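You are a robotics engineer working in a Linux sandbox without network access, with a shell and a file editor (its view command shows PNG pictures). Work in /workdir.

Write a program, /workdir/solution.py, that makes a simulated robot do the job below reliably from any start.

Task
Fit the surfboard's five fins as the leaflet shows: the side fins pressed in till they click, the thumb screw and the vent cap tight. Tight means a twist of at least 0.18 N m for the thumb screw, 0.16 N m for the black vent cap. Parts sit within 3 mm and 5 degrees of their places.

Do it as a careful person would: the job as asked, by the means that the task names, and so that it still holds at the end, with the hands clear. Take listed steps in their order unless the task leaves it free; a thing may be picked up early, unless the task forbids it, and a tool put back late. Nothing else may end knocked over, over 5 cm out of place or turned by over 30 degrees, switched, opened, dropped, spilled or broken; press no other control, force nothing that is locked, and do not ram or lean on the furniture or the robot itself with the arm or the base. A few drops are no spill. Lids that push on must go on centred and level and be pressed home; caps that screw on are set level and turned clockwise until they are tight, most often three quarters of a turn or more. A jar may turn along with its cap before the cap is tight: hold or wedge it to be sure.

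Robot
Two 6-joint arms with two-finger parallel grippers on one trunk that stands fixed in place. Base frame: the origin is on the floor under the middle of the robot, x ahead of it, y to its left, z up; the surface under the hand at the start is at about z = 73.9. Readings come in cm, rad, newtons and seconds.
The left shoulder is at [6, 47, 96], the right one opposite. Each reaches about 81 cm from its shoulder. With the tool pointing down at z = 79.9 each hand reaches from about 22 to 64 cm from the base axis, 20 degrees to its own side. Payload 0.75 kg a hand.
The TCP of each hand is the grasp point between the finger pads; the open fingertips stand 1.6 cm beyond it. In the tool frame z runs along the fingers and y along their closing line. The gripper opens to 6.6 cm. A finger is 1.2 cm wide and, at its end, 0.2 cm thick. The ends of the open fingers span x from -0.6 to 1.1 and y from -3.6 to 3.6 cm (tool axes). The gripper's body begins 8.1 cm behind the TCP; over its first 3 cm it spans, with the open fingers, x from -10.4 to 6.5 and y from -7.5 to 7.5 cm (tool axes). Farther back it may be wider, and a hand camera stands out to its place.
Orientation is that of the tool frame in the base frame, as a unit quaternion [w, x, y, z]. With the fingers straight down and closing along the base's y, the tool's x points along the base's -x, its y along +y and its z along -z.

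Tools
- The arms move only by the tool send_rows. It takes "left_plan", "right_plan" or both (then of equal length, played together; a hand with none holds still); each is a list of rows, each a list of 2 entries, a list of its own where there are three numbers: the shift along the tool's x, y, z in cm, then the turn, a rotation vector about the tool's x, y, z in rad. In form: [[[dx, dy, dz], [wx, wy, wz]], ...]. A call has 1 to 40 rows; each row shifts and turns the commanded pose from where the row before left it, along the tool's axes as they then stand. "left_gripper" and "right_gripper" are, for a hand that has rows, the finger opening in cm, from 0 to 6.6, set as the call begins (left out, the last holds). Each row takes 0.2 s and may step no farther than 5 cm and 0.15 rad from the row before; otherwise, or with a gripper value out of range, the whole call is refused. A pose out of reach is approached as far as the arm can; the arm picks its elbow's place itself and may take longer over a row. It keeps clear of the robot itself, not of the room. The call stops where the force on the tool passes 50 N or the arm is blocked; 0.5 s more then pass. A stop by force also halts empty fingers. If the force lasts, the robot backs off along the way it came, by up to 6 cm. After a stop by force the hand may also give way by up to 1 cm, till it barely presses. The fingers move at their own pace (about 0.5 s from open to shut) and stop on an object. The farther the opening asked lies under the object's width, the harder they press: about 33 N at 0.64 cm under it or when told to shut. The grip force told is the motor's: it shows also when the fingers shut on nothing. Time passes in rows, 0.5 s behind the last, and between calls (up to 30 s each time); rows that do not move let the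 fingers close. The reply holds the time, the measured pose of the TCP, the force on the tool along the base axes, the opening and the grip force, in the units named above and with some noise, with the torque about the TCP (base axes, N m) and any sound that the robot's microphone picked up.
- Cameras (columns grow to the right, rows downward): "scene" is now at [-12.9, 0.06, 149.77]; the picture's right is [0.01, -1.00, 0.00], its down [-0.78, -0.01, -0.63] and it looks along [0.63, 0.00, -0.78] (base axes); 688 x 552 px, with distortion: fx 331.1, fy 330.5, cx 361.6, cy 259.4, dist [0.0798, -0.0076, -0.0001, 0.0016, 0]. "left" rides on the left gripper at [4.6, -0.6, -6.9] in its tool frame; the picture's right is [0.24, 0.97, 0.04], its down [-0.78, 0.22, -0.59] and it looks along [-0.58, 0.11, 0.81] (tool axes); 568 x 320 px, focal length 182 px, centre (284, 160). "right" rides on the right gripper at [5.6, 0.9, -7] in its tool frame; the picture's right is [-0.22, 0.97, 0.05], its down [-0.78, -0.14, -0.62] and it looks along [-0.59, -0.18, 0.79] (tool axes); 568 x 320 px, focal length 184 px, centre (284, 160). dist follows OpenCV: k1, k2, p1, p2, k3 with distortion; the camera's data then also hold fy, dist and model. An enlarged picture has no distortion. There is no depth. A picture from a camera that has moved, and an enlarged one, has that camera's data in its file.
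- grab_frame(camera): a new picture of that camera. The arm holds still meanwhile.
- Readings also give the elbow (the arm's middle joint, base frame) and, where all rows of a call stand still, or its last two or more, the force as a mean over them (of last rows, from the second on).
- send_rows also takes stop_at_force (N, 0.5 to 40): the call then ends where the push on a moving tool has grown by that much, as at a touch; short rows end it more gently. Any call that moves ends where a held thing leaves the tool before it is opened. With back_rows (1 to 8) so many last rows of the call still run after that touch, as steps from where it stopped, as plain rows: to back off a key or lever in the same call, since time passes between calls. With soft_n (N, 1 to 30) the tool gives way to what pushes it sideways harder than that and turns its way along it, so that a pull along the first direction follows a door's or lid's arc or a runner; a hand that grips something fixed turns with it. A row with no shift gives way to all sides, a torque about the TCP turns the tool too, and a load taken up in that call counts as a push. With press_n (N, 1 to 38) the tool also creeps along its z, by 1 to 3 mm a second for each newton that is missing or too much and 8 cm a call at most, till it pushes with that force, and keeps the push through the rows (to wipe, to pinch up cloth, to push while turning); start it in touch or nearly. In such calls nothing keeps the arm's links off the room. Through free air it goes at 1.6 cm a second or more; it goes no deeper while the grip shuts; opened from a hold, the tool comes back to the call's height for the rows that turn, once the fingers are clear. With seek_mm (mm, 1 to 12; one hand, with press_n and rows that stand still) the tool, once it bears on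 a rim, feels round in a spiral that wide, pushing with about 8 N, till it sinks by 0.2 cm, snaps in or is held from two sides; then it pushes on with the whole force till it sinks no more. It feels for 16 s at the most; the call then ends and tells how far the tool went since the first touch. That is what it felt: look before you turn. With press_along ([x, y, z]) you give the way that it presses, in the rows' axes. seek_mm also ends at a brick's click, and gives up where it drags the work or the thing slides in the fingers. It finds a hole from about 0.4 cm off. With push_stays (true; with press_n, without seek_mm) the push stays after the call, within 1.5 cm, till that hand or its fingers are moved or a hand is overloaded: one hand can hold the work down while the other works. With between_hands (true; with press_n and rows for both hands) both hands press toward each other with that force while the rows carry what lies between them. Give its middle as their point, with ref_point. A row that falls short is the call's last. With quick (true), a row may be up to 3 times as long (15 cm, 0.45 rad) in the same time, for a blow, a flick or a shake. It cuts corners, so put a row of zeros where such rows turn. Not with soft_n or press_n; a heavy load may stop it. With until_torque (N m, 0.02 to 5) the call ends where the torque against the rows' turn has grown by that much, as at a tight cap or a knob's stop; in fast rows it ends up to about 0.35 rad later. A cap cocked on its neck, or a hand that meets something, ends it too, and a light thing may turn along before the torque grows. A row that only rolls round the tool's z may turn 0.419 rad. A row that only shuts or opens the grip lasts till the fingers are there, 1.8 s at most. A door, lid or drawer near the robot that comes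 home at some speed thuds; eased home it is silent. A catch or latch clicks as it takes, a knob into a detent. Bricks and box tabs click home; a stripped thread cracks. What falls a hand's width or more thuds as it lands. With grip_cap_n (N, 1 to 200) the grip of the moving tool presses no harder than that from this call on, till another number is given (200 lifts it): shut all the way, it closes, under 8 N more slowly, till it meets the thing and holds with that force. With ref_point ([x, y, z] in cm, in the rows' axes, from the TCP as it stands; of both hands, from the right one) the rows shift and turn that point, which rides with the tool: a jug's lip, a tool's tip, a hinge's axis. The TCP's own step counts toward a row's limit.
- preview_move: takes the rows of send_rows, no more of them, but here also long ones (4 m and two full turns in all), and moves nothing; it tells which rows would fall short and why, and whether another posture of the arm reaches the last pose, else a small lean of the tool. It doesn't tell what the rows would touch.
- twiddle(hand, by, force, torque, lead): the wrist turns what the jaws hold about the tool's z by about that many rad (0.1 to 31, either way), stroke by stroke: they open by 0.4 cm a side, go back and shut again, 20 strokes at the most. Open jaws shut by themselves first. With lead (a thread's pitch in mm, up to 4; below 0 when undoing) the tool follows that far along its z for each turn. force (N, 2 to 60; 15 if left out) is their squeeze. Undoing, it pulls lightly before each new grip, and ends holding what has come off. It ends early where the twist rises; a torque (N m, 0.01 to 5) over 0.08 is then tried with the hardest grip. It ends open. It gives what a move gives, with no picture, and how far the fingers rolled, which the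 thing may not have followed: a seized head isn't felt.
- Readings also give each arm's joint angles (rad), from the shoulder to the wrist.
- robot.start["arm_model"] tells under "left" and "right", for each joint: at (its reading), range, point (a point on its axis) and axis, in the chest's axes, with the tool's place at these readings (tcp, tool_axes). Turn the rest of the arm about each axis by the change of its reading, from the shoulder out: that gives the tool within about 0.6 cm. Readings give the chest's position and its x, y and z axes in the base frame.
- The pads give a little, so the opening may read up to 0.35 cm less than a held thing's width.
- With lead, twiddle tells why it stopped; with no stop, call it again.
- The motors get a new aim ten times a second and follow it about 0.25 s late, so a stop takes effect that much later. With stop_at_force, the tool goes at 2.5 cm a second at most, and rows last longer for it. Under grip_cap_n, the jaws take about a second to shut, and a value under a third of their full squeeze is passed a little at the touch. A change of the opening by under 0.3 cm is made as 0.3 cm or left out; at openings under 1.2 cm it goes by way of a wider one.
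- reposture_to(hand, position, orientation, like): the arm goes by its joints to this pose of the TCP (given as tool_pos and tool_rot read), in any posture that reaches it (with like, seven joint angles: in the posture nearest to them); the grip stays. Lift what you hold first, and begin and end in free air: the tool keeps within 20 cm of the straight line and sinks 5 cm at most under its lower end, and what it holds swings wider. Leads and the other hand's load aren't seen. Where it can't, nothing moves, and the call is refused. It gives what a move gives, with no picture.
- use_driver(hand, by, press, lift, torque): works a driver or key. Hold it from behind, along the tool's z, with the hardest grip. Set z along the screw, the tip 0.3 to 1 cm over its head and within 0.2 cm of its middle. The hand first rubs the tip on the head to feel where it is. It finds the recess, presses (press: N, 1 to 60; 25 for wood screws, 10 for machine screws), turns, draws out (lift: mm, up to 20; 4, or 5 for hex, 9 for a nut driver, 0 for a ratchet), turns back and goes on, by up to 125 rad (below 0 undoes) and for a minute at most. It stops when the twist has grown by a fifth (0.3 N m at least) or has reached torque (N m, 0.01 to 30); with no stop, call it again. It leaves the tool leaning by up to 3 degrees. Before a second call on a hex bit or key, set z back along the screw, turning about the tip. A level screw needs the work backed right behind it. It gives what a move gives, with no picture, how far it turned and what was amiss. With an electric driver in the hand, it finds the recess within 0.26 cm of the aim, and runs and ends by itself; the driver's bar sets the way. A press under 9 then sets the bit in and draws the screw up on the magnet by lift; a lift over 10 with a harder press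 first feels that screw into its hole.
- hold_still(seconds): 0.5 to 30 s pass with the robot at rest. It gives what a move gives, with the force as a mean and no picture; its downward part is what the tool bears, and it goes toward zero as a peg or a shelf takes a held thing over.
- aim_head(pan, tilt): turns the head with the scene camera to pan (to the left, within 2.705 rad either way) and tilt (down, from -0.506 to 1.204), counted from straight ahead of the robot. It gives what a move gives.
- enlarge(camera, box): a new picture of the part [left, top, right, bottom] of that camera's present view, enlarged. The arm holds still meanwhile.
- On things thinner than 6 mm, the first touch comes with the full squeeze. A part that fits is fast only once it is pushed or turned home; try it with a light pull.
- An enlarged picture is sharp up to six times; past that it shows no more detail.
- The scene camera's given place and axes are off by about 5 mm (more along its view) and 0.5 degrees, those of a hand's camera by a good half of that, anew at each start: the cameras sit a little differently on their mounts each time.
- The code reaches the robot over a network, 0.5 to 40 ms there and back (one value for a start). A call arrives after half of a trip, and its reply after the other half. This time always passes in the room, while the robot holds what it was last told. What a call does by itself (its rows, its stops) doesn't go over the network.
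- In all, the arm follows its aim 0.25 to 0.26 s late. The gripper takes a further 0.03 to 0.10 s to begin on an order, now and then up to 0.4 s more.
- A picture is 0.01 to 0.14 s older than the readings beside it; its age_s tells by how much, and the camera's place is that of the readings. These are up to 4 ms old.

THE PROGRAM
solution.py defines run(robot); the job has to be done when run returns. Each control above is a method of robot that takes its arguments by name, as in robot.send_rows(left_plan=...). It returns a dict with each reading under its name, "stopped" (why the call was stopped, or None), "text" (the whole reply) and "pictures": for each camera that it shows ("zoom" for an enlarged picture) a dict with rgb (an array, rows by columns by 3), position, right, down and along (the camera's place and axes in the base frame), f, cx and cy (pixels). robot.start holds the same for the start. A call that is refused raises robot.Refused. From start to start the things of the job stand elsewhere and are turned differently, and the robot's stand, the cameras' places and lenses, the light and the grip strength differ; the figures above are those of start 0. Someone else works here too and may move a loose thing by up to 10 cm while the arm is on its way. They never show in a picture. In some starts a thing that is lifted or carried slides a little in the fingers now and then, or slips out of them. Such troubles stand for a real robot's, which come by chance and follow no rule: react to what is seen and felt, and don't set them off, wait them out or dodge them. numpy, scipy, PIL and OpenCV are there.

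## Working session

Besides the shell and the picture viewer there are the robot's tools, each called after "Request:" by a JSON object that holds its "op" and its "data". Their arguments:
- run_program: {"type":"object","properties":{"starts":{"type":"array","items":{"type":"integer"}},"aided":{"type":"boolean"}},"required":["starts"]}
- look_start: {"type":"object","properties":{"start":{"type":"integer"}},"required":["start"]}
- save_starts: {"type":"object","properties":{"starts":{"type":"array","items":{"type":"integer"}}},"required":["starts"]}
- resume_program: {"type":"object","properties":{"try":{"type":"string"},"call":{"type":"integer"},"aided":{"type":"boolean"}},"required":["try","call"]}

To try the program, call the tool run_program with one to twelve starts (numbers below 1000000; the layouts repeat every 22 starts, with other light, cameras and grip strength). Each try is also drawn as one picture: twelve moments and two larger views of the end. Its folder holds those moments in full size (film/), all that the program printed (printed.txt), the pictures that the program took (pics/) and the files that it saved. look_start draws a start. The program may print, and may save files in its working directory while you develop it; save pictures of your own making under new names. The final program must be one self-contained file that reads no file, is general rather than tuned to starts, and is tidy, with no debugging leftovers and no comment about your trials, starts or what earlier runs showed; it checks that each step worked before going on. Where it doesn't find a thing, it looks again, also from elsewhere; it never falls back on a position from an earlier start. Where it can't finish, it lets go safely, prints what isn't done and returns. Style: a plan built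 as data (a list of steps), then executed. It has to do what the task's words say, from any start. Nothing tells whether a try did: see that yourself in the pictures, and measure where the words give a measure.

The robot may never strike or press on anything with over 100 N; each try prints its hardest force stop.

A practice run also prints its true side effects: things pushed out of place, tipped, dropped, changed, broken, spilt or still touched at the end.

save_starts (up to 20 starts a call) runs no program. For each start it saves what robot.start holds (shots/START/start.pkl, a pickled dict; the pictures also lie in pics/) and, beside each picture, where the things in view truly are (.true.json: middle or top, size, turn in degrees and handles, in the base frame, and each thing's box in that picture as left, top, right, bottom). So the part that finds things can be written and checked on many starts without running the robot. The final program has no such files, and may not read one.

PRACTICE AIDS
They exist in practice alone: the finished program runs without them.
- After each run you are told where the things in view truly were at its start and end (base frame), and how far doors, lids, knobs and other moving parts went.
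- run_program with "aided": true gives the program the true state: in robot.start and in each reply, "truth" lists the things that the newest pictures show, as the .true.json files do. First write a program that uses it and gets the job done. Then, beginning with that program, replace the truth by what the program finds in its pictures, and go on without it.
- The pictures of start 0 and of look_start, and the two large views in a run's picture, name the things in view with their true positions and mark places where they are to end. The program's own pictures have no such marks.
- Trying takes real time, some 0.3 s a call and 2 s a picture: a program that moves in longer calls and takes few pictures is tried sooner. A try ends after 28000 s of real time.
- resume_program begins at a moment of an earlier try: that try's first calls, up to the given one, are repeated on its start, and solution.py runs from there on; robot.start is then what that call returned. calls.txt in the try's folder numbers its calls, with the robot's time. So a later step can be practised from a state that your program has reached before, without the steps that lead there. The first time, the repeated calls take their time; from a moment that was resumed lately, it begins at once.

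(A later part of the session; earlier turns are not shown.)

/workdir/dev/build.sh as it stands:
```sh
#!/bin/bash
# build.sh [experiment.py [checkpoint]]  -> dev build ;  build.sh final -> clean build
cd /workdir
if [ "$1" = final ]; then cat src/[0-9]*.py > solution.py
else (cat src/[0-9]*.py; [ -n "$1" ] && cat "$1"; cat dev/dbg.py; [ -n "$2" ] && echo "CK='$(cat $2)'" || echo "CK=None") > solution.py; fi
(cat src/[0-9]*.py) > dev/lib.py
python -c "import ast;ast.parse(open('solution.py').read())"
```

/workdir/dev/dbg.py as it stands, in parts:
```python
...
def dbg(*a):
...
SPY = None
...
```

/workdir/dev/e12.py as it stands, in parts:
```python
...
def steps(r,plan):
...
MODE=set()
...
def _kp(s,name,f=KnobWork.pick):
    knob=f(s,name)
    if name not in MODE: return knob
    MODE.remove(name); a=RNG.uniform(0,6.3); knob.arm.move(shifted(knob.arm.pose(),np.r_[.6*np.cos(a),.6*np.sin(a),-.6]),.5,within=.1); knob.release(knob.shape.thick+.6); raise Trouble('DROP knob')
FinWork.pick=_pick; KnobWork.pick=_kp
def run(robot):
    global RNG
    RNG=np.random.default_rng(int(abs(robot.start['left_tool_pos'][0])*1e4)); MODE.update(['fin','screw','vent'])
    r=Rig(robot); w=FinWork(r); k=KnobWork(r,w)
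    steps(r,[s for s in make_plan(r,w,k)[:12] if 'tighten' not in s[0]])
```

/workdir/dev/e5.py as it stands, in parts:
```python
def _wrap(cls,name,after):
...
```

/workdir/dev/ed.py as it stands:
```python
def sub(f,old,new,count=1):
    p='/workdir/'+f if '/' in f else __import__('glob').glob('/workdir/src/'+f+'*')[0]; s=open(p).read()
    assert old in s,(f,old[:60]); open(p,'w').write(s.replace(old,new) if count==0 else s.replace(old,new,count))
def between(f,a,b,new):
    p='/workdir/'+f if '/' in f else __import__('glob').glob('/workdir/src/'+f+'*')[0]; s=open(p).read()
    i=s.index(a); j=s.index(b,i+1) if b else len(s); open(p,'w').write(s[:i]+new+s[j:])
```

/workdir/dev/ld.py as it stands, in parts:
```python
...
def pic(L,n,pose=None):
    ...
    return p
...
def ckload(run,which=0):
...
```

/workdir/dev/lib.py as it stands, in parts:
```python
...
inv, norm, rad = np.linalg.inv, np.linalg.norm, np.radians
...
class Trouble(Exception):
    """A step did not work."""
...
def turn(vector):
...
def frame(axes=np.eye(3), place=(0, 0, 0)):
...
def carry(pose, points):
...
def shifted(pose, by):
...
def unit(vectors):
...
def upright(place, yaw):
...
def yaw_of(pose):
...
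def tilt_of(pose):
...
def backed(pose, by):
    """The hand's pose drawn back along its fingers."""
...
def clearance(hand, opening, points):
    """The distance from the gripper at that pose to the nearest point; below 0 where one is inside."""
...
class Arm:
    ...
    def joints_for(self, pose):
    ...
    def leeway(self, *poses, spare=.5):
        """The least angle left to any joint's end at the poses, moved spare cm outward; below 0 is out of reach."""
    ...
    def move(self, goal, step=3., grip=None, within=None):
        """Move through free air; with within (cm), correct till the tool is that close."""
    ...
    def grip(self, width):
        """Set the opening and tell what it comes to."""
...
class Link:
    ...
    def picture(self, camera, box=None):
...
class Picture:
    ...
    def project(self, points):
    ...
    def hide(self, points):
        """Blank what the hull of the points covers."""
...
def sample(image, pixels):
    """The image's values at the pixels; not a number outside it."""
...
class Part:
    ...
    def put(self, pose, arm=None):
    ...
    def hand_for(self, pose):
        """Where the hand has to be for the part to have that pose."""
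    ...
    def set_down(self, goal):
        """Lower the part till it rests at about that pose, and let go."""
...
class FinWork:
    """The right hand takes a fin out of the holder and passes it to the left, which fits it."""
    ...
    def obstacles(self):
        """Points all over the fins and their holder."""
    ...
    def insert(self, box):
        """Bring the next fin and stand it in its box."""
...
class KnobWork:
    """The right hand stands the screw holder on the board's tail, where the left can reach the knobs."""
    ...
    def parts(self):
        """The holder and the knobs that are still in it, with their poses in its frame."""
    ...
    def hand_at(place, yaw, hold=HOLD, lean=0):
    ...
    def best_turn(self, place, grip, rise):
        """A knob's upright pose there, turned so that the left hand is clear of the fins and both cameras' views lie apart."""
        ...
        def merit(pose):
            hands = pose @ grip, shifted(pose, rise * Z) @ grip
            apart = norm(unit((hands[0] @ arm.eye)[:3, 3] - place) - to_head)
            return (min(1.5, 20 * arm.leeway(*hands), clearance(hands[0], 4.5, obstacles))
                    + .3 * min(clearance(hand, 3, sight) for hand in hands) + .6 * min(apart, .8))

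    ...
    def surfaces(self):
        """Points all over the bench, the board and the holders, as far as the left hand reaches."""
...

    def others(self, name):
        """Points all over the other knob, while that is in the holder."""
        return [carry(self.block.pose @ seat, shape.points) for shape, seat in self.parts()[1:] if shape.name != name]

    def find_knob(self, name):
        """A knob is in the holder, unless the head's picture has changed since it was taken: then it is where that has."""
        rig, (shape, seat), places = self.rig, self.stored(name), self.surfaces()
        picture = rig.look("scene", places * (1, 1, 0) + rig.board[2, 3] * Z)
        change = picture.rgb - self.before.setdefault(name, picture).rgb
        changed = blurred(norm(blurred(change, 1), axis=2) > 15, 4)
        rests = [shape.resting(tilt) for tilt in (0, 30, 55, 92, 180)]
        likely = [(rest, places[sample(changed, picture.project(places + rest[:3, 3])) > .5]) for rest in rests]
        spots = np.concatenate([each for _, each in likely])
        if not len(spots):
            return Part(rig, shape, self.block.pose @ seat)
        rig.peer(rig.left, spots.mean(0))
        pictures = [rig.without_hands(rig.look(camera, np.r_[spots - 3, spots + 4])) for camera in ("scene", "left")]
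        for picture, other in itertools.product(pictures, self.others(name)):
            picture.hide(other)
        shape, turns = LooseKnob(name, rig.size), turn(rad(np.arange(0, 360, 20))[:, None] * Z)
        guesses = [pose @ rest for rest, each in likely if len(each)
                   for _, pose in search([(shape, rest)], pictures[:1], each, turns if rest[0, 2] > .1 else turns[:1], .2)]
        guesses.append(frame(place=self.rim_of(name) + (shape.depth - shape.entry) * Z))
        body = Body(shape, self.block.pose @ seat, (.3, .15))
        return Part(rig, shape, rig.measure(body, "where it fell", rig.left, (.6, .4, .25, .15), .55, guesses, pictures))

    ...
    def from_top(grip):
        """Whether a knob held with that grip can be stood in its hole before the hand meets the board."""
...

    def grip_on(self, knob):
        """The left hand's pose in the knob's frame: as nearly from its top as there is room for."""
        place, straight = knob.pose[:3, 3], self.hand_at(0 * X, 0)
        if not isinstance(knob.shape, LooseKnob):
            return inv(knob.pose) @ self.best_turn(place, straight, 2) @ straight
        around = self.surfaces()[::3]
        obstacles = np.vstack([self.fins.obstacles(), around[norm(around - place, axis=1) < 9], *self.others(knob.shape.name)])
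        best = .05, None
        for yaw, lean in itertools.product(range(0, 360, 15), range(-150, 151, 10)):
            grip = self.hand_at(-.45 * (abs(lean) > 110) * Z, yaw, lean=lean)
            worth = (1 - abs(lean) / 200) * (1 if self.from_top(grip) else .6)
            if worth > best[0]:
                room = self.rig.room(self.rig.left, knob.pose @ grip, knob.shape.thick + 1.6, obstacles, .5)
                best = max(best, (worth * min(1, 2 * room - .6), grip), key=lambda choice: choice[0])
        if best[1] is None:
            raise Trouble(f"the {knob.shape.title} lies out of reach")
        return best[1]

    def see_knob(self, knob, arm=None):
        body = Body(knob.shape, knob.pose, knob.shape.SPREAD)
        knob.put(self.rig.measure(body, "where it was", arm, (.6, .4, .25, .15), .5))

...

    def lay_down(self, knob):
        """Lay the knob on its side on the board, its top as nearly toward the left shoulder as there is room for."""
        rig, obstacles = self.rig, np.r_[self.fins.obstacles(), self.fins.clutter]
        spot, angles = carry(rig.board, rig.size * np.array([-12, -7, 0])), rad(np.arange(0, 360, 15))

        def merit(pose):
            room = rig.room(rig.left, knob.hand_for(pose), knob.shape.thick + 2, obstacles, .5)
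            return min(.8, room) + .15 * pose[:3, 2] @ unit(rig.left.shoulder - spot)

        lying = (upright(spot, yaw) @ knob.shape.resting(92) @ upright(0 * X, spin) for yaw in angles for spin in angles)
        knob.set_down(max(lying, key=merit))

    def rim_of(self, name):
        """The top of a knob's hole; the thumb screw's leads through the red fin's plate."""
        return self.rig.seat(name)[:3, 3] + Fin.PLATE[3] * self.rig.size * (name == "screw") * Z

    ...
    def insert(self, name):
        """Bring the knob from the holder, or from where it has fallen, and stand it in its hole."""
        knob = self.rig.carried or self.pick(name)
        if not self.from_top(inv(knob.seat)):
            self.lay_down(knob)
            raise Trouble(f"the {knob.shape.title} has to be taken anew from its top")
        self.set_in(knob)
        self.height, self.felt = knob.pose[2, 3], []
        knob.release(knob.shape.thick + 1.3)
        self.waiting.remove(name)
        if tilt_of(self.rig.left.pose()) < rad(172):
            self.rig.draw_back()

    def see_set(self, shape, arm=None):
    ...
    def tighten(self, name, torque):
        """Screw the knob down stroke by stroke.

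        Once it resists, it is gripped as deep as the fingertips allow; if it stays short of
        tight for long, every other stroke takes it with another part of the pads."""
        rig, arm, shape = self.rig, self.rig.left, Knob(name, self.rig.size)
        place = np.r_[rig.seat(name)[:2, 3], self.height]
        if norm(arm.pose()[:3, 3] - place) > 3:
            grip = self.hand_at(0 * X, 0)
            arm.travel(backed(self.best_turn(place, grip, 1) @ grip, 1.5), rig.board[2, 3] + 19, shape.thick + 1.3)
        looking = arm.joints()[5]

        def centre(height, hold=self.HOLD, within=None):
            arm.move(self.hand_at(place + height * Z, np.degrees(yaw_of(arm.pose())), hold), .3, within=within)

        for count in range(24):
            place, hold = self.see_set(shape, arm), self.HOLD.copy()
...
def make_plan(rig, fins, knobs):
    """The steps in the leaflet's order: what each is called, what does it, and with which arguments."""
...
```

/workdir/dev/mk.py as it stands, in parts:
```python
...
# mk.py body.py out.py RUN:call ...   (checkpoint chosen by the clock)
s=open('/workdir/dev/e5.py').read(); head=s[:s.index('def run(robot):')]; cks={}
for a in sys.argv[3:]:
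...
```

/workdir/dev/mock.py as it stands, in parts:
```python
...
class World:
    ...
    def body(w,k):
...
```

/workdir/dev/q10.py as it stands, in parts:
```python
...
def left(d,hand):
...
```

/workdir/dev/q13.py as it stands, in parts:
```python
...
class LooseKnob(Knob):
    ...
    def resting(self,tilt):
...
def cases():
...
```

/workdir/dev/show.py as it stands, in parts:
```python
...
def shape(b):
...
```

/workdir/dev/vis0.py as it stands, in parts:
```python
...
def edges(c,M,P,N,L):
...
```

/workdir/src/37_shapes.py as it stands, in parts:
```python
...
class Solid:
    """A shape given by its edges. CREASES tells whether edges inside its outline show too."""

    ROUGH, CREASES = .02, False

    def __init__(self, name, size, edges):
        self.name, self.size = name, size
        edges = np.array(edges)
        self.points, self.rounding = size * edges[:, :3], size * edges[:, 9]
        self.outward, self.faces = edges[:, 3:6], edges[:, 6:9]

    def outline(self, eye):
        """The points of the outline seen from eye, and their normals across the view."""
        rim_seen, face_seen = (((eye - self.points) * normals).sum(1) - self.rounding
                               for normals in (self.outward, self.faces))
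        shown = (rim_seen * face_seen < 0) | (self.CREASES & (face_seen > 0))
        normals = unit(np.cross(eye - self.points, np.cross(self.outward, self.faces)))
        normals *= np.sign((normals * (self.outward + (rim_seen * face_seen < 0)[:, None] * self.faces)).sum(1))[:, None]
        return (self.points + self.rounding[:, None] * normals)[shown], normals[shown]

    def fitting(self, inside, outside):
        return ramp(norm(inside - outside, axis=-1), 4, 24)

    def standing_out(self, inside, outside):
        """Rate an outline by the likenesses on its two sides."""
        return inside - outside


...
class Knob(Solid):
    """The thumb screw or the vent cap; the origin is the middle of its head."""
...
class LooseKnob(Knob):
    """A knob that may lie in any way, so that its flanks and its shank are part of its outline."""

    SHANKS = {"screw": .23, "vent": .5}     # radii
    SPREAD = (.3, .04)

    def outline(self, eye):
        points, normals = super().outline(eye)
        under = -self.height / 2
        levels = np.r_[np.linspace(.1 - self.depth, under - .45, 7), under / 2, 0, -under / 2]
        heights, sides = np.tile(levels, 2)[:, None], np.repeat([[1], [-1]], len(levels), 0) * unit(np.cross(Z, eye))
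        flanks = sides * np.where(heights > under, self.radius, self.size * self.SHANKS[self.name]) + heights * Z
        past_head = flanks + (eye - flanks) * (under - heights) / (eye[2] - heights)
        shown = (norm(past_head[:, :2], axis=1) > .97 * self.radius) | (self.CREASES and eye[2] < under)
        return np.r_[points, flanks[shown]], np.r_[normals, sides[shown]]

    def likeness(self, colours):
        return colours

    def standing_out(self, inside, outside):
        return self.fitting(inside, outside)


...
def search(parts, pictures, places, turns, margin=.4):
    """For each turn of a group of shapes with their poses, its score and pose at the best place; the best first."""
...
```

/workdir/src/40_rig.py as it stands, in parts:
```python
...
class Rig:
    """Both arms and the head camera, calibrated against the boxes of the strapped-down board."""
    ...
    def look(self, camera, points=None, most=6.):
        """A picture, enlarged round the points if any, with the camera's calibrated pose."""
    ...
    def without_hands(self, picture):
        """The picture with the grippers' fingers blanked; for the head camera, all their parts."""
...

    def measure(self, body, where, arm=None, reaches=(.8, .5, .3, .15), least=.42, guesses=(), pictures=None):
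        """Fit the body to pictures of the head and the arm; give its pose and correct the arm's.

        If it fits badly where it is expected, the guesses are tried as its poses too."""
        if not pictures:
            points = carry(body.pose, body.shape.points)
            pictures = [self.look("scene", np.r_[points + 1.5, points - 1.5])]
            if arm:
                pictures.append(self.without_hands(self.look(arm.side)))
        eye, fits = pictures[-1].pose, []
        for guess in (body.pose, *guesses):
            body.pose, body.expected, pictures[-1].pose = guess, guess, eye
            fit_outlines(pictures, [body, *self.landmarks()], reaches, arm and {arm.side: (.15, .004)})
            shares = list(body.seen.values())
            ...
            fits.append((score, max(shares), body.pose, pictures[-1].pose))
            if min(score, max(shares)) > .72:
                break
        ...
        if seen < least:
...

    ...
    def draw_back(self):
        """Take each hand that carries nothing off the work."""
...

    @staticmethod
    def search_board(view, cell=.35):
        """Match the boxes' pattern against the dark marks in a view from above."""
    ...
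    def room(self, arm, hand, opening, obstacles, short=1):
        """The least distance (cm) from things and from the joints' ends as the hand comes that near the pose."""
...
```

```bash
cd /workdir/dev; python - <<'E'
from ed import *
sub('60','''        if tilt_of(self.rig.left.pose()) < rad(172):
            self.rig.draw_back()
''','')
sub('60','''        if norm(arm.pose()[:3, 3] - place) > 3:
''','''        if norm(arm.pose()[:3, 3] - place) > 3 or tilt_of(arm.pose()) < rad(172):
''')
sub('60','''        rests = [shape.resting(tilt) for tilt in (0, 30, 55, 92, 180)]
        likely = [(rest, places[sample(changed, picture.project(places + rest[:3, 3])) > .5]) for rest in rests]
        spots = np.concatenate([each for _, each in likely])
''','''        likely = {tilt: places[sample(changed, picture.project(places + shape.resting(tilt)[:3, 3])) > .5]
                  for tilt in (0, 30, 55, 92, 180)}
        spots = np.concatenate(list(likely.values()))
''')
sub('60','''        shape, turns = LooseKnob(name, rig.size), turn(rad(np.arange(0, 360, 20))[:, None] * Z)
        guesses = [pose @ rest for rest, each in likely if len(each)
                   for _, pose in search([(shape, rest)], pictures[:1], each, turns if rest[0, 2] > .1 else turns[:1], .2)]
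        guesses.append(frame(place=self.rim_of(name) + (shape.depth - shape.entry) * Z))
''','''        shape, guesses = LooseKnob(name, rig.size), [frame(place=self.rim_of(name) + (shape.depth - shape.entry) * Z)]
        for tilt, some in likely.items():
            rest, turns = shape.resting(tilt), turn(rad(np.arange(0, 360, 20 if tilt % 180 else 360))[:, None] * Z)
            if len(some):
                guesses += [pose @ rest for _, pose in search([(shape, rest)], pictures[:1], some, turns, .2)]
''')
# measure: no early stop when its pictures are given
sub('40','''least=.42, guesses=(), pictures=None):
        """Fit the body to pictures of the head and the arm; give its pose and correct the arm's.

        If it fits badly where it is expected, the guesses are tried as its poses too."""
        if not pictures:
            points = carry(body.pose, body.shape.points)
            pictures = [self.look("scene", np.r_[points + 1.5, points - 1.5])]
            if arm:
                pictures.append(self.without_hands(self.look(arm.side)))
''','''least=.42, guesses=(), pictures=()):
        """Fit the body to pictures of the head and the arm, new ones if none are given; give its pose and correct the arm's.

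        If it fits badly where it is expected, the guesses are tried as its poses too."""
        if not pictures:
            points = carry(body.pose, body.shape.points)
            pictures = [self.look("scene", np.r_[points + 1.5, points - 1.5])]
            if arm:
                pictures.append(self.without_hands(self.look(arm.side)))
''')
sub('40','if min(score, max(shares)) > .72:','if min(score, max(shares)) > body.shape.SURE:')
sub('37','''    """A shape given by its edges. CREASES tells whether edges inside its outline show too."""

    ROUGH, CREASES = .02, False
''','''    """A shape given by its edges."""

    ROUGH = .02         # how far its outline may be off
    CREASES = False     # whether edges inside its outline show too
    SURE = .72          # with this share of its outline on edges, no other pose is tried
''')
sub('37','''    SPREAD = (.3, .04)
''','''    SPREAD, SURE = (.3, .04), 1.
''')
E
(sed -n '1,/^def run/p' e5.py | head -n -1; sed -n '/^def steps/,/^MODE/p' e12.py; cat <<'E'
def _tk(r,name):
    r.look('scene'); return [t for t in SPY.truth or [] if ('thumb' if name=='screw' else 'cap') in t['name']]
def _kp(k,name,f=KnobWork.pick):
    knob=f(k,name); r=k.rig; arm=r.left
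    if name not in MODE: return knob
    MODE.remove(name); h=arm.pose(); u=RNG.uniform()
    if u<.75: g=shifted(h,np.r_[RNG.normal(0,.4,2),RNG.uniform(0,4)])
    else: g=shifted(h,np.r_[RNG.uniform(0,.45)*(k.rim_of(name)-h[:3,3])[:2]*(0,1),r.board[2,3]+9-h[2,3]]); arm.move(shifted(h,(g-h)[2,3]*Z))
    arm.move(g,1.); last=knob.pose
    r.carried=None; knob.put(last); arm.move(shifted(g,np.r_[RNG.normal(0,.3,2),.5])@frame(turn(RNG.normal(0,.12)*Y)),.5,grip=knob.shape.thick+.4); arm.grip(0)
    raise Trouble('DROP knob')
def _fk(k,knob,name):
    s=knob.shape; dbg('FOUND #%d'%SPY.n,type(s).__name__,carry(inv(k.rig.board),knob.pose[:3,3]),'tilt',np.degrees(tilt_of(knob.pose)),[(carry(knob.pose,(s.height/2-s.depth)/2*Z)-t['centre'],t['tilt']) for t in _tk(k.rig,name)])
_wrap(KnobWork,'find_knob',_fk)
_wrap(KnobWork,'grip_on',lambda k,g,knob: dbg('GRIP swing',np.degrees(np.arctan2(g[2,0],-g[2,2])),'lean',180-np.degrees(tilt_of(knob.pose@g))))
_wrap(KnobWork,'tighten',lambda k,v,name,*a: dbg('TIGHT',[(t['centre']-k.rim_of(name),t['tilt']) for t in _tk(k.rig,name)]))
KnobWork.pick=_kp
def run(robot):
    global RNG
    RNG=np.random.default_rng(int(abs(robot.start['left_tool_pos'][0])*1e4)+SEED); MODE.update(['screw','vent'])
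    r=Rig(robot); w=FinWork(r); k=KnobWork(r,w)
    steps(r,make_plan(r,w,k)[:11])
SEED=0
E
) > e14.py; ./build.sh dev/e14.py; python - <<'E'
import sys; sys.path.insert(0,'/workdir/dev')
from ld import *
import glob,time,lib
# offline smoke test of find_knob / grip_on / lay_down planning
from q13 import cases
for run,L,d,(r,w,k) in cases():
    if d['pics'][1][0] and pic(L,*d['pics'][1]).camera!='left': continue
    a,b=pic(L,d['ref'],r.head),pic(L,d['now'],r.head); Q=[b]+[pic(L,*x) for x in d['pics']]
    k.before={d['name']:a}; r.look=lambda *x: Q.pop(0); r.peer=lambda *x: 0; r.without_hands=lambda p:p; t=time.time()
    try:
        knob=k.find_knob(d['name']); o=[run[9:],d['name'],int(np.degrees(tilt_of(knob.pose))),d['T'][0]['tilt'],carry(inv(r.board),knob.pose[:3,3]).round()]
        for _ in range(4):
            g=k.grip_on(knob); o+=['swing %d lean %d'%(np.degrees(np.arctan2(g[2,0],-g[2,2])),180-np.degrees(tilt_of(knob.pose@g)))]
            if k.from_top(g): m=k.best_turn(k.rim_of(d['name'])+knob.shape.depth*Z,g,-1); o+=['room %.1f'%r.room(r.left,shifted(m,-Z)@g,4,np.r_[w.obstacles(),w.clutter],.5)]; break
            knob.put(knob.pose); knob.arm,knob.seat=r.left,inv(g); knob.set_down=lambda p: knob.put(p); k.lay_down(knob); o+=['lay room %.1f'%r.room(r.left,knob.pose@g,4.5,np.r_[w.obstacles(),w.clutter],.5)]
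    except Trouble as e: o+=[e]
    print(*o,'%.0fs'%(time.time()-t))
E
```

```text
11 screw 91 94 [10. -6.  4.] swing -89 lean 1 lay room 1.2 swing -50 lean 41 room -2.0 9s
11 vent 1 0 [ 4. -7.  4.] swing 0 lean 1 room 0.9 4s
5 screw 93 93 [ 2. -1.  1.] swing -119 lean 26 lay room 0.9 swing -50 lean 41 room 1.4 11s
5 vent 0 0 [ 5. -8.  3.] swing 0 lean 0 room 0.9 0s
5 vent 0 0 [ 5. -8.  3.] swing 0 lean 0 room 0.9 the thumb screw is not to be seen where it fell 4s
7 vent 179 180 [ 5. -3.  1.] the vent cap lies out of reach 9s
0 screw 45 0 [ 4. -3.  1.] swing 29 lean 18 room 1.5 7s
12 screw 64 62 [ 11. -19.  -7.] swing -50 lean 18 room -2.4 6s
12 vent 96 93 [-5. -9.  1.] swing -50 lean 46 room -0.8 6s
13 vent 1 0 [ 2. -7.  4.] swing 0 lean 1 room 0.8 5s
14 screw 94 93 [10. -9.  3.] swing -59 lean 54 lay room 1.0 swing -50 lean 41 room 1.4 11s
14 vent 94 93 [10. -1.  1.] swing -119 lean 25 lay room 1.1 swing 40 lean 52 room -5.8 11s
15 screw 178 180 [  5. -11.   3.] swing -130 lean 48 lay room 0.8 swing -29 lean 61 room 1.6 12s
15 vent 46 49 [ 3. -8.  4.] swing -29 lean 17 room -5.3 5s
16 screw 3 0 [ 6. -8.  5.] swing 0 lean 3 room 1.6 5s
16 vent 0 0 [ 1. -8.  4.] swing 0 lean 0 room 0.9 5s
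17 screw 95 0 [13. -7.  4.] swing -50 lean 45 room -0.6 5s
17 vent 179 180 [-5. -7.  1.] swing -119 lean 60 lay room 1.1 swing 40 lean 52 room 0.6 11s
18 screw 178 180 [ 5. -3.  1.] the thumb screw lies out of reach 8s
18 vent 94 93 [-11.  -9.   2.] swing 40 lean 54 room 0.8 5s
19 screw 93 93 [ 7. -3.  1.] the thumb screw lies out of reach 8s
21 vent 49 51 [7. 2. 1.] swing -89 lean 40 lay room 1.4 swing 40 lean 52 room -8.5 11s
3 screw 62 62 [-5. -7.  1.] swing 40 lean 22 room 1.6 6s
```

```bash
cd /workdir/dev; python - <<'E'
from ed import *
sub('60','.3 * min(clearance(hand, 3, sight) for hand in hands)','.3 * min(2, *(clearance(hand, 3, sight) for hand in hands))')
between('60','    def others(self, name):','    def find_knob','')
sub('60','''        for picture, other in itertools.product(pictures, self.others(name)):
            picture.hide(other)
''','')
between('60','    @staticmethod\n    def from_top','    def see_knob','''    def grip_on(self, knob):
        """The left hand's pose in the knob's frame: as nearly from its top as there is room for."""
        place, straight = knob.pose[:3, 3], self.hand_at(0 * X, 0)
        if not isinstance(knob.shape, LooseKnob):
            return inv(knob.pose) @ self.best_turn(place, straight, 2) @ straight
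        ground = self.surfaces()[::3]
        others = [carry(self.block.pose @ seat, shape.points) for shape, seat in self.parts() if shape.name != knob.shape.name]
        obstacles = np.vstack([self.fins.obstacles(), ground[norm(ground - place, axis=1) < 6], *others])
        best = .05, None
        for lean, yaw in itertools.product(sorted(range(-170, 181, 10), key=abs), range(0, 360, 15)):
            grip, worth = self.hand_at(-.45 * (abs(lean) > 110) * Z, yaw, lean=lean), 1 - abs(lean) / 250
            if worth > best[0]:
                room = self.rig.room(self.rig.left, knob.pose @ grip, knob.shape.thick + 1.6, obstacles, .5)
                best = max(best, (worth * min(1, 2 * room - .6), grip), key=lambda choice: choice[0])
        if best[1] is None:
            raise Trouble(f"the {knob.shape.title} lies out of reach")
        return best[1]

''')
between('60','    def lay_down','    def rim_of','''    def lay_down(self, knob):
        """Lay the knob on the board, as nearly upright and with its top as near the left shoulder as there is room for."""
        rig, obstacles = self.rig, np.r_[self.fins.obstacles(), self.fins.clutter]
        spot, angles = carry(rig.board, rig.size * np.array([-12, -7, 0])), rad(np.arange(0, 360, 20))

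        def merit(pose):
            room = rig.room(rig.left, knob.hand_for(pose), knob.shape.thick + 2, obstacles, .5)
            return min(.8, room) + pose[:3, 2] @ (.3 * Z + .1 * unit(rig.left.shoulder - spot))

        knob.set_down(max((upright(spot, yaw) @ knob.shape.resting(tilt) @ upright(0 * X, spin)
                           for tilt in (55, 92, 180) for yaw in angles for spin in angles), key=merit))

''')
sub('60','if not self.from_top(inv(knob.seat)):','if tilt_of(knob.seat) < rad(145):')
E
./build.sh dev/e14.py; cat > q15.py <<'E'
from ld import *
import glob,time,lib
from q13 import cases
for run,L,d,(r,w,k) in cases():
    if d['pics'][1][0] and pic(L,*d['pics'][1]).camera!='left': continue
    a,b=pic(L,d['ref'],r.head),pic(L,d['now'],r.head); Q=[b]+[pic(L,*x) for x in d['pics']]
    k.before={d['name']:a}; r.look=lambda *x: Q.pop(0); r.peer=lambda *x: 0; r.without_hands=lambda p:p; t=time.time(); o=[run[9:],d['name']]
    def hole(g): s=Knob(d['name'],r.size); m=k.best_turn(k.rim_of(d['name'])+s.depth*Z,g,-1); return r.room(r.left,shifted(m,-Z)@g,4,np.r_[w.obstacles(),w.clutter],.5)
    o+=[np.round([hole(k.hand_at(0*X,0,lean=l)) for l in (-32,32)],1)]
    try:
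        knob=k.find_knob(d['name']); o+=[int(np.degrees(tilt_of(knob.pose))),d['T'][0]['tilt'],carry(inv(r.board),knob.pose[:3,3]).round()]
        for _ in range(5):
            g=k.grip_on(knob); o+=['sw %d/%d'%(np.degrees(np.arctan2(g[2,0],-g[2,2])),180-np.degrees(tilt_of(knob.pose@g)))]
            if tilt_of(g)>rad(145): o+=['room %.1f'%hole(g)]; break
            knob.put(knob.pose); knob.arm,knob.seat=r.left,inv(g); knob.set_down=lambda p: knob.put(p); k.lay_down(knob); o+=['lay %d/%d %.1f'%(np.degrees(tilt_of(knob.pose)),180-np.degrees(tilt_of(knob.pose@g)),r.room(r.left,knob.pose@g,4.5,np.r_[w.obstacles(),w.clutter],.5))]
    except Trouble as e: o+=[e]
    print(*o,'%.0fs'%(time.time()-t))
E
export OMP_NUM_THREADS=1 OPENBLAS_NUM_THREADS=1; python q15.py
```

```text
11 screw [1.5 1.6] 91 94 [10. -6.  4.] sw -89/1 lay 55/35 1.0 sw 0/54 room 1.7 10s
11 vent [-4.  -3.9] 1 0 [ 4. -7.  4.] sw 0/1 room 0.9 4s
5 screw [1.6 1.5] 93 93 [ 2. -1.  1.] sw -119/26 lay 92/28 0.9 sw -50/41 lay 55/5 1.3 sw -9/45 room 1.6 16s
5 vent [0.5 0.6] 0 0 [ 5. -8.  3.] sw 0/0 room 0.9 0s
7 screw [1.6 1.6] the thumb screw is not to be seen where it fell 4s
7 vent [-5.5 -5.4] 179 180 [ 5. -3.  1.] sw 170/10 lay 179/10 1.1 sw -130/50 lay 92/38 1.0 sw -29/61 room -9.2 19s
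0 screw [1.4 1.5] 26 0 [ 6. -6.  3.] sw -29/9 room 1.5 8s
12 screw [1.5 1.5] 64 62 [ 11. -19.  -7.] sw -50/18 lay 55/6 1.1 sw -9/45 room 1.7 9s
12 vent [0.5 0.6] 96 93 [-5. -9.  1.] sw -50/46 lay 55/5 1.5 sw -9/45 room 0.7 10s
13 vent [-0.   0.6] 1 0 [ 2. -7.  4.] sw 0/1 room 0.8 4s
14 screw [1.5 1.6] 94 93 [10. -9.  3.] sw -70/37 lay 55/17 0.8 sw -9/45 room 1.6 10s
14 vent [ 0.  -0.8] 94 93 [10. -1.  1.] sw 109/21 lay 55/55 0.9 sw -9/45 room 0.8 12s
15 screw [1.5 1.6] 178 180 [  5. -11.   3.] sw -130/48 lay 92/38 0.6 sw -59/32 lay 55/6 1.1 sw -9/45 room 1.6 16s
15 vent [-2.2 -2.2] 46 49 [ 3. -8.  4.] sw -29/17 room -6.4 5s
16 screw [1.5 1.6] 3 0 [ 6. -8.  5.] sw 0/3 room 1.6 5s
16 vent [-1.2 -4. ] 0 0 [ 1. -8.  4.] sw 0/0 room 0.9 5s
17 screw [1.5 1.6] 2 0 [ 7. -8.  5.] sw 0/2 room 1.6 5s
17 vent [-5.5 -5.3] 179 180 [-5. -7.  1.] sw -130/50 lay 92/38 0.8 sw -50/42 lay 55/12 1.0 sw 0/54 room 0.9 17s
18 screw [1.7 1.7] 178 180 [ 5. -3.  1.] sw 160/21 lay 179/20 0.9 sw -130/50 lay 92/39 0.5 sw -50/42 lay 55/6 1.3 sw -9/45 room 1.6 26s
18 vent [0.7 0.8] 94 93 [-11.  -9.   2.] sw 40/54 lay 55/15 1.5 sw -19/35 room 0.8 11s
19 screw [1.6 1.6] 93 93 [ 7. -3.  1.] sw 130/38 lay 92/38 0.8 sw -59/32 lay 55/13 0.8 sw 0/54 room 1.6 18s
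21 vent [-5.2 -5. ] 49 51 [7. 2. 1.] sw -89/40 lay 55/35 1.1 sw 0/54 room 0.9 11s
3 screw [-2. -2.] 62 62 [-5. -7.  1.] sw -40/22 lay 55/14 1.3 sw 0/54 room 1.6 10s
```

```bash
cd /workdir/dev; python - <<'E'
from ld import *
r,w,k=ckload('051_start17',1)[:3]; a=r.left; print(a.low,a.high)
s=Knob('vent',r.size); p=k.rim_of('vent')+s.depth*Z
for l in (-32,32):
    g=k.hand_at(0*X,0,lean=l); m=k.best_turn(p,g,-1); h=m@g
    print(p,np.degrees(yaw_of(m)),a.joints_for(h),a.leeway(h),a.leeway(backed(h,6)),a.joints_for(backed(h,6)))
    print([round(float(a.leeway(upright(p,rad(y))@g)),2) for y in range(0,360,20)])
E
```

```text
[-2.954 -0.7    0.275 -2.934 -1.733 -2.934] [2.954 1.147 2.867 2.934 2.099 2.934]
[51.818 41.048 85.592] 9.999999999999998 [ 0.061  0.914  0.852  0.179  1.896 -2.85 ] 0.08825934621229914 -0.19792363127967993 [ 0.048  1.162  0.199  0.209  2.299 -2.793]
[-0.06, 0.23, 0.33, 0.44, 0.55, 0.66, 0.65, 0.4, 0.18, 0.14, 0.33, 0.58, 0.69, 0.58, 0.47, 0.36, 0.23, -0.05]
[51.818 41.048 85.592] -170.0 [0.06  0.936 0.818 0.179 1.909 0.292] 0.16291726118437877 -0.19380328195812435 [0.047 1.167 0.199 0.208 2.295 0.346]
[0.13, 0.33, 0.58, 0.69, 0.58, 0.46, 0.34, 0.24, 0.14, 0.13, 0.22, 0.31, 0.43, 0.55, 0.66, 0.65, 0.39, 0.17]
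```

Request:
{"op": "run_program", "data": {"starts": [1,2,5,6,8,10,13,15,16,17,18,21], "aided": true}}

```text
start 1: the program ran to its end; ended at 439 s after 303 calls; force stops 0; side effects: none; picture: runs/052_start1/film.png
truly, at the start (base frame, cm): red centre fin middle [54.8, -4.9, 81.4], turned -89.0 degrees; orange fin middle [31.9, -7.3, 80.4], turned -89.0 degrees; orange fin middle [37.5, -7.2, 80.4], turned -89.0 degrees; yellow fin middle [43.1, -6.8, 79.2], turned -89.0 degrees; yellow fin middle [48.8, -6.7, 79.2], turned -89.0 degrees; thumb screw middle [48.5, -23.2, 75.9], turned -1.0 degrees; black vent cap middle [53.1, -20.0, 75.9], turned 69.0 degrees; fin holder middle [43.1, -5.9, 74.7], turned -89.0 degrees; screw holder middle [50.8, -21.6, 74.6], turned -55.0 degrees
truly, at the end (base frame, cm): red centre fin middle [49.1, 21.1, 87.4], turned -88.0 degrees; orange fin middle [31.9, -7.3, 80.4], turned -89.0 degrees; orange fin middle [37.5, -7.2, 80.4], turned -89.0 degrees; yellow fin middle [43.1, -6.8, 79.2], turned -89.0 degrees; yellow fin middle [48.8, -6.7, 79.2], turned -89.0 degrees; thumb screw middle [38.9, 10.2, 75.0], turned 134.0 degrees; black vent cap middle [41.9, 15.4, 84.3], turned 126.0 degrees
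set the thumb screw in: DROP knob
set the thumb screw in: the thumb screw lies out of reach
set the thumb screw in: the thumb screw lies out of reach
set the thumb screw in: the thumb screw lies out of reach
set the thumb screw in: the thumb screw lies out of reach
set the thumb screw in: the thumb screw lies out of reach
GAVE UP set the thumb screw in

start 2: the program ran to its end; ended at 4015 s after 2426 calls; force stops 0; side effects: none; picture: runs/052_start2/film.png
truly, at the start (base frame, cm): red centre fin middle [60.5, -6.5, 82.2], turned -86.0 degrees; orange fin middle [37.5, -10.0, 81.2], turned -86.0 degrees; orange fin middle [43.2, -9.7, 81.2], turned -86.0 degrees; yellow fin middle [48.8, -9.0, 80.0], turned -87.0 degrees; yellow fin middle [54.5, -8.6, 80.0], turned -86.0 degrees; thumb screw middle [37.4, -24.3, 76.7], turned -58.0 degrees; black vent cap middle [42.7, -26.5, 76.7], turned -79.0 degrees; screw holder middle [40.1, -25.4, 75.4], turned -113.0 degrees; fin holder middle [48.7, -8.1, 75.5], turned -86.0 degrees
truly, at the end (base frame, cm): red centre fin middle [49.4, 19.6, 88.3], turned -89.0 degrees; orange fin middle [37.5, -10.0, 81.2], turned -86.0 degrees; orange fin middle [43.2, -9.7, 81.2], turned -86.0 degrees; yellow fin middle [48.8, -9.0, 80.0], turned -87.0 degrees; yellow fin middle [54.5, -8.7, 80.0], turned -86.0 degrees; thumb screw middle [49.2, 28.3, 83.3], turned -172.0 degrees; black vent cap middle [48.9, 41.1, 83.0], turned -35.0 degrees
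set the thumb screw in: DROP knob
tighten the thumb screw: the thumb screw does not come tight
set the vent cap in: DROP knob
set the vent cap in: the vent cap has to be taken anew from its top
DONE

start 5: the program ran to its end; ended at 1117 s after 714 calls; force stops 0; side effects: none; picture: runs/052_start5/film.png
truly, at the start (base frame, cm): red centre fin middle [61.9, -7.4, 81.6], turned -106.0 degrees; orange fin middle [38.6, -2.9, 80.6], turned -107.0 degrees; orange fin middle [44.2, -4.5, 80.6], turned -106.0 degrees; yellow fin middle [49.8, -5.8, 79.3], turned -106.0 degrees; yellow fin middle [55.3, -7.4, 79.3], turned -106.0 degrees; thumb screw middle [36.0, -23.2, 75.9], turned 149.0 degrees; black vent cap middle [41.5, -25.2, 75.9], turned -148.0 degrees; screw holder middle [38.8, -24.2, 74.6], turned -110.0 degrees; fin holder middle [50.1, -4.9, 74.7], turned -106.0 degrees
truly, at the end (base frame, cm): red centre fin middle [49.8, 20.5, 87.7], turned -86.0 degrees; orange fin middle [38.6, -2.9, 80.6], turned -107.0 degrees; orange fin middle [44.2, -4.5, 80.6], turned -106.0 degrees; yellow fin middle [49.8, -5.8, 79.3], turned -106.0 degrees; yellow fin middle [55.3, -7.4, 79.3], turned -106.0 degrees; thumb screw middle [49.1, 29.3, 82.7], turned 15.0 degrees; black vent cap middle [34.7, 27.6, 83.2], turned 80.0 degrees
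set the thumb screw in: DROP knob
set the vent cap in: DROP knob
set the vent cap in: the left hand does not hold the vent cap
set the vent cap in: the left hand does not hold the vent cap
set the vent cap in: the left hand does not hold the vent cap
set the vent cap in: the left hand does not hold the vent cap
set the vent cap in: the left hand does not hold the vent cap
GAVE UP set the vent cap in

start 6: the program ran to its end; ended at 1155 s after 728 calls; force stops 0; side effects: none; picture: runs/052_start6/film.png
truly, at the start (base frame, cm): red centre fin middle [61.5, -5.2, 83.9], turned -88.0 degrees; orange fin middle [35.7, -8.4, 82.8], turned -88.0 degrees; orange fin middle [42.1, -8.2, 82.8], turned -88.0 degrees; yellow fin middle [48.4, -7.6, 81.4], turned -88.0 degrees; yellow fin middle [54.7, -7.4, 81.4], turned -88.0 degrees; thumb screw middle [54.7, -26.0, 77.7], turned -73.0 degrees; black vent cap middle [60.6, -28.3, 77.7], turned -154.0 degrees; fin holder middle [48.4, -6.6, 76.4], turned -88.0 degrees; screw holder middle [57.6, -27.1, 76.2], turned -111.0 degrees
truly, at the end (base frame, cm): red centre fin middle [51.5, 17.6, 90.7], turned -88.0 degrees; orange fin middle [32.8, -8.8, 82.8], turned -88.0 degrees; orange fin middle [40.3, -8.5, 82.8], turned -88.0 degrees; yellow fin middle [46.6, -8.0, 81.4], turned -88.0 degrees; yellow fin middle [53.0, -7.8, 81.4], turned -88.0 degrees; thumb screw middle [51.2, 27.3, 85.1], turned 109.0 degrees; black vent cap middle [46.5, 8.3, 85.9], turned 142.0 degrees
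set the thumb screw in: DROP knob
set the thumb screw in: the thumb screw has to be taken anew from its top
set the thumb screw in: the thumb screw is not to be seen where it was
set the vent cap in: DROP knob
set the vent cap in: the vent cap is not to be seen where it fell
set the vent cap in: the vent cap is not to be seen where it fell
set the vent cap in: the vent cap is not to be seen where it fell
set the vent cap in: the vent cap is not to be seen where it fell
set the vent cap in: the vent cap is not to be seen where it fell
GAVE UP set the vent cap in

start 8: the program ran to its end; ended at 1865 s after 1001 calls; force stops 0; side effects: none; picture: runs/052_start8/film.png
truly, at the start (base frame, cm): red centre fin middle [58.3, -10.2, 82.6], turned -103.0 degrees; orange fin middle [33.2, -6.8, 81.5], turned -103.0 degrees; orange fin middle [39.2, -8.1, 81.5], turned -103.0 degrees; yellow fin middle [45.3, -9.2, 80.1], turned -103.0 degrees; yellow fin middle [51.3, -10.6, 80.1], turned -103.0 degrees; thumb screw middle [39.7, -25.3, 76.5], turned -10.0 degrees; black vent cap middle [45.2, -28.3, 76.5], turned -110.0 degrees; screw holder middle [42.5, -26.8, 75.1], turned -119.0 degrees; fin holder middle [45.5, -8.2, 75.2], turned -103.0 degrees; leaflet middle [74.0, -16.6, 87.8], turned -95.0 degrees
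truly, at the end (base frame, cm): red centre fin middle [50.9, 18.5, 89.2], turned -94.0 degrees; orange fin middle [33.2, -6.8, 81.5], turned -103.0 degrees; orange fin middle [39.2, -8.1, 81.5], turned -103.0 degrees; yellow fin middle [45.3, -9.2, 80.1], turned -103.0 degrees; yellow fin middle [51.3, -10.6, 80.1], turned -103.0 degrees; thumb screw middle [52.0, 27.6, 85.2], turned -162.0 degrees; black vent cap middle [42.5, 11.4, 85.8], turned 5.0 degrees
set the thumb screw in: DROP knob
set the thumb screw in: the thumb screw is not to be seen where it was
set the thumb screw in: the thumb screw is not to be seen where it was
set the thumb screw in: the thumb screw is not to be seen where it was
set the thumb screw in: something has slipped out of the left hand
tighten the thumb screw: the thumb screw does not come tight
tighten the thumb screw: the thumb screw is not to be seen in its hole
tighten the thumb screw: the thumb screw is not to be seen in its hole
tighten the thumb screw: the thumb screw is not to be seen in its hole
tighten the thumb screw: the thumb screw is not to be seen in its hole
tighten the thumb screw: the thumb screw is not to be seen in its hole
GAVE UP tighten the thumb screw

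start 10: the program ran to its end; ended at 1291 s after 845 calls; force stops 0; side effects: none; picture: runs/052_start10/film.png
truly, at the start (base frame, cm): red centre fin middle [60.9, -4.4, 82.4], turned -86.0 degrees; orange fin middle [35.7, -8.2, 81.3], turned -86.0 degrees; orange fin middle [41.9, -7.8, 81.3], turned -86.0 degrees; yellow fin middle [48.1, -7.1, 79.9], turned -86.0 degrees; yellow fin middle [54.3, -6.7, 79.9], turned -86.0 degrees; thumb screw middle [45.0, -27.1, 76.3], turned 153.0 degrees; black vent cap middle [50.5, -30.0, 76.3], turned 155.0 degrees; screw holder middle [47.8, -28.5, 74.9], turned -119.0 degrees; fin holder middle [48.0, -6.0, 75.0], turned -86.0 degrees
truly, at the end (base frame, cm): red centre fin middle [52.4, 18.3, 89.0], turned -90.0 degrees; orange fin middle [32.3, -8.2, 81.3], turned -87.0 degrees; orange fin middle [40.6, -7.9, 81.3], turned -87.0 degrees; yellow fin middle [45.7, -7.4, 79.9], turned -88.0 degrees; yellow fin middle [51.9, -7.1, 79.9], turned -88.0 degrees; thumb screw middle [52.2, 27.7, 83.6], turned 27.0 degrees; black vent cap middle [52.1, 41.7, 83.2], turned 9.0 degrees
set the thumb screw in: DROP knob
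set the thumb screw in: the thumb screw is not to be seen where it was
set the thumb screw in: the thumb screw has to be taken anew from its top
set the vent cap in: DROP knob
DONE

start 13: the program ran to its end; ended at 1291 s after 818 calls; force stops 0; side effects: none; picture: runs/052_start13/film.png
truly, at the start (base frame, cm): red centre fin middle [62.0, -7.9, 81.2], turned -90.0 degrees; orange fin middle [39.2, -10.1, 80.2], turned -90.0 degrees; orange fin middle [44.8, -10.1, 80.2], turned -90.0 degrees; yellow fin middle [50.4, -9.7, 79.0], turned -90.0 degrees; yellow fin middle [56.0, -9.7, 79.0], turned -90.0 degrees; thumb screw middle [46.3, -24.4, 75.7], turned -52.0 degrees; black vent cap middle [51.6, -22.7, 75.7], turned -126.0 degrees; screw holder middle [48.9, -23.5, 74.4], turned -73.0 degrees; fin holder middle [50.4, -8.8, 74.5], turned -90.0 degrees
truly, at the end (base frame, cm): red centre fin middle [50.6, 14.3, 87.1], turned -85.0 degrees; orange fin middle [38.0, -10.3, 80.2], turned -91.0 degrees; orange fin middle [43.7, -10.2, 80.2], turned -90.0 degrees; yellow fin middle [49.3, -9.9, 79.0], turned -90.0 degrees; yellow fin middle [54.9, -9.9, 79.0], turned -90.0 degrees; thumb screw middle [49.9, 22.8, 82.2], turned 101.0 degrees; black vent cap middle [48.8, 35.3, 81.9], turned 125.0 degrees
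set the thumb screw in: DROP knob
set the vent cap in: DROP knob
DONE

start 15: the program ran to its end; ended at 668 s after 488 calls; force stops 0; side effects: none; picture: runs/052_start15/film.png
truly, at the start (base frame, cm): red centre fin middle [62.3, -9.8, 82.3], turned -102.0 degrees; orange fin middle [38.6, -6.8, 81.3], turned -102.0 degrees; orange fin middle [44.3, -8.0, 81.3], turned -102.0 degrees; yellow fin middle [50.1, -9.0, 80.0], turned -102.0 degrees; yellow fin middle [55.7, -10.2, 80.0], turned -102.0 degrees; thumb screw middle [43.0, -26.0, 76.6], turned 43.0 degrees; black vent cap middle [48.3, -23.8, 76.6], turned -30.0 degrees; screw holder middle [45.7, -24.9, 75.3], turned -68.0 degrees; fin holder middle [50.3, -8.0, 75.4], turned -102.0 degrees
truly, at the end (base frame, cm): red centre fin middle [55.1, 18.5, 88.5], turned -93.0 degrees; orange fin middle [38.6, -6.8, 81.3], turned -102.0 degrees; orange fin middle [44.3, -8.0, 81.3], turned -102.0 degrees; yellow fin middle [50.1, -9.0, 80.0], turned -102.0 degrees; yellow fin middle [55.7, -10.2, 80.0], turned -102.0 degrees; thumb screw middle [49.3, 29.9, 84.4], turned -155.0 degrees; black vent cap middle [46.2, 16.8, 85.4], turned 37.0 degrees
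set the thumb screw in: DROP knob
set the thumb screw in: the thumb screw has to be taken anew from its top
set the thumb screw in: the thumb screw has to be taken anew from its top
set the thumb screw in: the thumb screw has to be taken anew from its top
set the thumb screw in: the thumb screw has to be taken anew from its top
set the thumb screw in: the thumb screw has to be taken anew from its top
GAVE UP set the thumb screw in

start 16: the program ran to its end; ended at 978 s after 690 calls; force stops 1, the hardest at 52 N; side effects: fin screw is still touched; picture: runs/052_start16/film.png
truly, at the start (base frame, cm): red centre fin middle [55.9, -2.7, 82.8], turned -89.0 degrees; orange fin middle [32.5, -5.3, 81.8], turned -89.0 degrees; orange fin middle [38.2, -5.1, 81.8], turned -89.0 degrees; yellow fin middle [44.0, -4.7, 80.5], turned -89.0 degrees; yellow fin middle [49.7, -4.6, 80.5], turned -89.0 degrees; thumb screw middle [32.6, -27.1, 77.2], turned -162.0 degrees; black vent cap middle [38.0, -29.2, 77.2], turned 168.0 degrees; screw holder middle [35.3, -28.2, 75.9], turned -111.0 degrees; fin holder middle [44.0, -3.8, 76.0], turned -89.0 degrees
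truly, at the end (base frame, cm): red centre fin middle [50.6, 16.1, 89.0], turned -90.0 degrees; orange fin middle [32.5, -5.3, 81.8], turned -89.0 degrees; orange fin middle [38.2, -5.2, 81.8], turned -89.0 degrees; yellow fin middle [44.0, -4.7, 80.5], turned -89.0 degrees; yellow fin middle [49.7, -4.6, 80.5], turned -89.0 degrees; thumb screw middle [44.6, 12.4, 96.6], turned -72.0 degrees; black vent cap middle [42.8, 12.3, 85.8], turned -81.0 degrees; screw holder middle [42.7, 9.6, 84.5], turned 0.0 degrees; fin holder middle [44.0, -3.8, 76.0], turned -89.0 degrees
set the thumb screw in: DROP knob
set the thumb screw in: the thumb screw is not to be seen where it was
set the thumb screw in: the thumb screw lies out of reach
set the thumb screw in: the thumb screw lies out of reach
set the thumb screw in: the thumb screw is not to be seen where it was
set the thumb screw in: the thumb screw does not go into its hole
GAVE UP set the thumb screw in

start 17: the program ran to its end; ended at 538 s after 357 calls; force stops 0; side effects: none; picture: runs/052_start17/film.png
truly, at the start (base frame, cm): red centre fin middle [54.7, -1.8, 83.1], turned -84.0 degrees; orange fin middle [31.2, -6.4, 82.1], turned -84.0 degrees; orange fin middle [37.0, -5.8, 82.1], turned -84.0 degrees; yellow fin middle [42.8, -4.9, 80.8], turned -84.0 degrees; yellow fin middle [48.6, -4.2, 80.8], turned -84.0 degrees; thumb screw middle [45.0, -22.9, 77.4], turned -148.0 degrees; black vent cap middle [50.8, -21.8, 77.4], turned 152.0 degrees; fin holder middle [42.7, -3.9, 76.1], turned -84.0 degrees; screw holder middle [47.9, -22.4, 76.0], turned -80.0 degrees; leaflet middle [71.5, -13.6, 88.6], turned -96.0 degrees
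truly, at the end (base frame, cm): red centre fin middle [51.9, 18.6, 89.3], turned -90.0 degrees; orange fin middle [31.2, -6.4, 82.1], turned -84.0 degrees; orange fin middle [37.0, -5.8, 82.1], turned -84.0 degrees; yellow fin middle [42.8, -4.9, 80.8], turned -84.0 degrees; yellow fin middle [48.6, -4.2, 80.8], turned -84.0 degrees; thumb screw middle [74.1, 17.9, 76.1], turned -99.0 degrees; black vent cap middle [44.3, 13.2, 86.1], turned -129.0 degrees
set the thumb screw in: DROP knob
set the thumb screw in: the left hand does not hold the thumb screw
set the thumb screw in: something has slipped out of the left hand
set the thumb screw in: the thumb screw is not to be seen where it fell
set the thumb screw in: the thumb screw is not to be seen where it fell
set the thumb screw in: the thumb screw is not to be seen where it fell
GAVE UP set the thumb screw in

start 18: the program ran to its end; ended at 494 s after 331 calls; force stops 0; side effects: none; picture: runs/052_start18/film.png
truly, at the start (base frame, cm): red centre fin middle [57.8, 0.1, 82.5], turned -84.0 degrees; orange fin middle [32.1, -5.1, 81.4], turned -84.0 degrees; orange fin middle [38.4, -4.4, 81.4], turned -84.0 degrees; yellow fin middle [44.8, -3.4, 80.0], turned -84.0 degrees; yellow fin middle [51.1, -2.6, 80.0], turned -84.0 degrees; thumb screw middle [34.8, -21.0, 76.3], turned 161.0 degrees; black vent cap middle [40.3, -17.7, 76.3], turned 62.0 degrees; screw holder middle [37.5, -19.4, 74.8], turned -59.0 degrees; fin holder middle [44.6, -2.3, 74.9], turned -84.0 degrees
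truly, at the end (base frame, cm): red centre fin middle [48.6, 22.4, 89.3], turned -83.0 degrees; orange fin middle [30.6, -5.6, 81.4], turned -84.0 degrees; orange fin middle [37.1, -4.8, 81.4], turned -84.0 degrees; yellow fin middle [43.4, -3.8, 80.0], turned -84.0 degrees; yellow fin middle [49.7, -3.1, 80.0], turned -84.0 degrees; thumb screw middle [46.3, 20.9, 84.4], turned -149.0 degrees; black vent cap middle [40.3, 17.5, 85.9], turned 127.0 degrees
set the thumb screw in: DROP knob
set the thumb screw in: the thumb screw lies out of reach
set the thumb screw in: the thumb screw lies out of reach
set the thumb screw in: the thumb screw lies out of reach
set the thumb screw in: the thumb screw lies out of reach
set the thumb screw in: the thumb screw is not to be seen where it was
GAVE UP set the thumb screw in

start 21: the program ran to its end; ended at 1405 s after 901 calls; force stops 0; side effects: none; picture: runs/052_start21/film.png
truly, at the start (base frame, cm): red centre fin middle [52.9, 3.7, 82.0], turned -93.0 degrees; orange fin middle [29.4, 2.7, 81.0], turned -93.0 degrees; orange fin middle [35.1, 2.4, 81.0], turned -93.0 degrees; yellow fin middle [40.8, 2.5, 79.7], turned -93.0 degrees; yellow fin middle [46.6, 2.2, 79.7], turned -93.0 degrees; thumb screw middle [49.8, -14.0, 76.4], turned -127.0 degrees; black vent cap middle [54.4, -17.5, 76.4], turned -89.0 degrees; fin holder middle [40.9, 3.4, 75.1], turned -93.0 degrees; screw holder middle [52.1, -15.8, 75.0], turned -127.0 degrees
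truly, at the end (base frame, cm): red centre fin middle [51.1, 20.8, 88.1], turned -94.0 degrees; orange fin middle [29.3, 2.7, 81.0], turned -93.0 degrees; orange fin middle [35.1, 2.4, 81.0], turned -93.0 degrees; yellow fin middle [40.8, 2.5, 79.7], turned -93.0 degrees; yellow fin middle [46.6, 2.2, 79.7], turned -93.0 degrees; thumb screw middle [51.6, 29.5, 83.1], turned 5.0 degrees; black vent cap middle [52.4, 42.4, 82.7], turned -113.0 degrees
set the thumb screw in: DROP knob
set the thumb screw in: the thumb screw has to be taken anew from its top
set the thumb screw in: the thumb screw has to be taken anew from its top
set the thumb screw in: the thumb screw is not to be seen where it was
set the vent cap in: DROP knob
DONE
```

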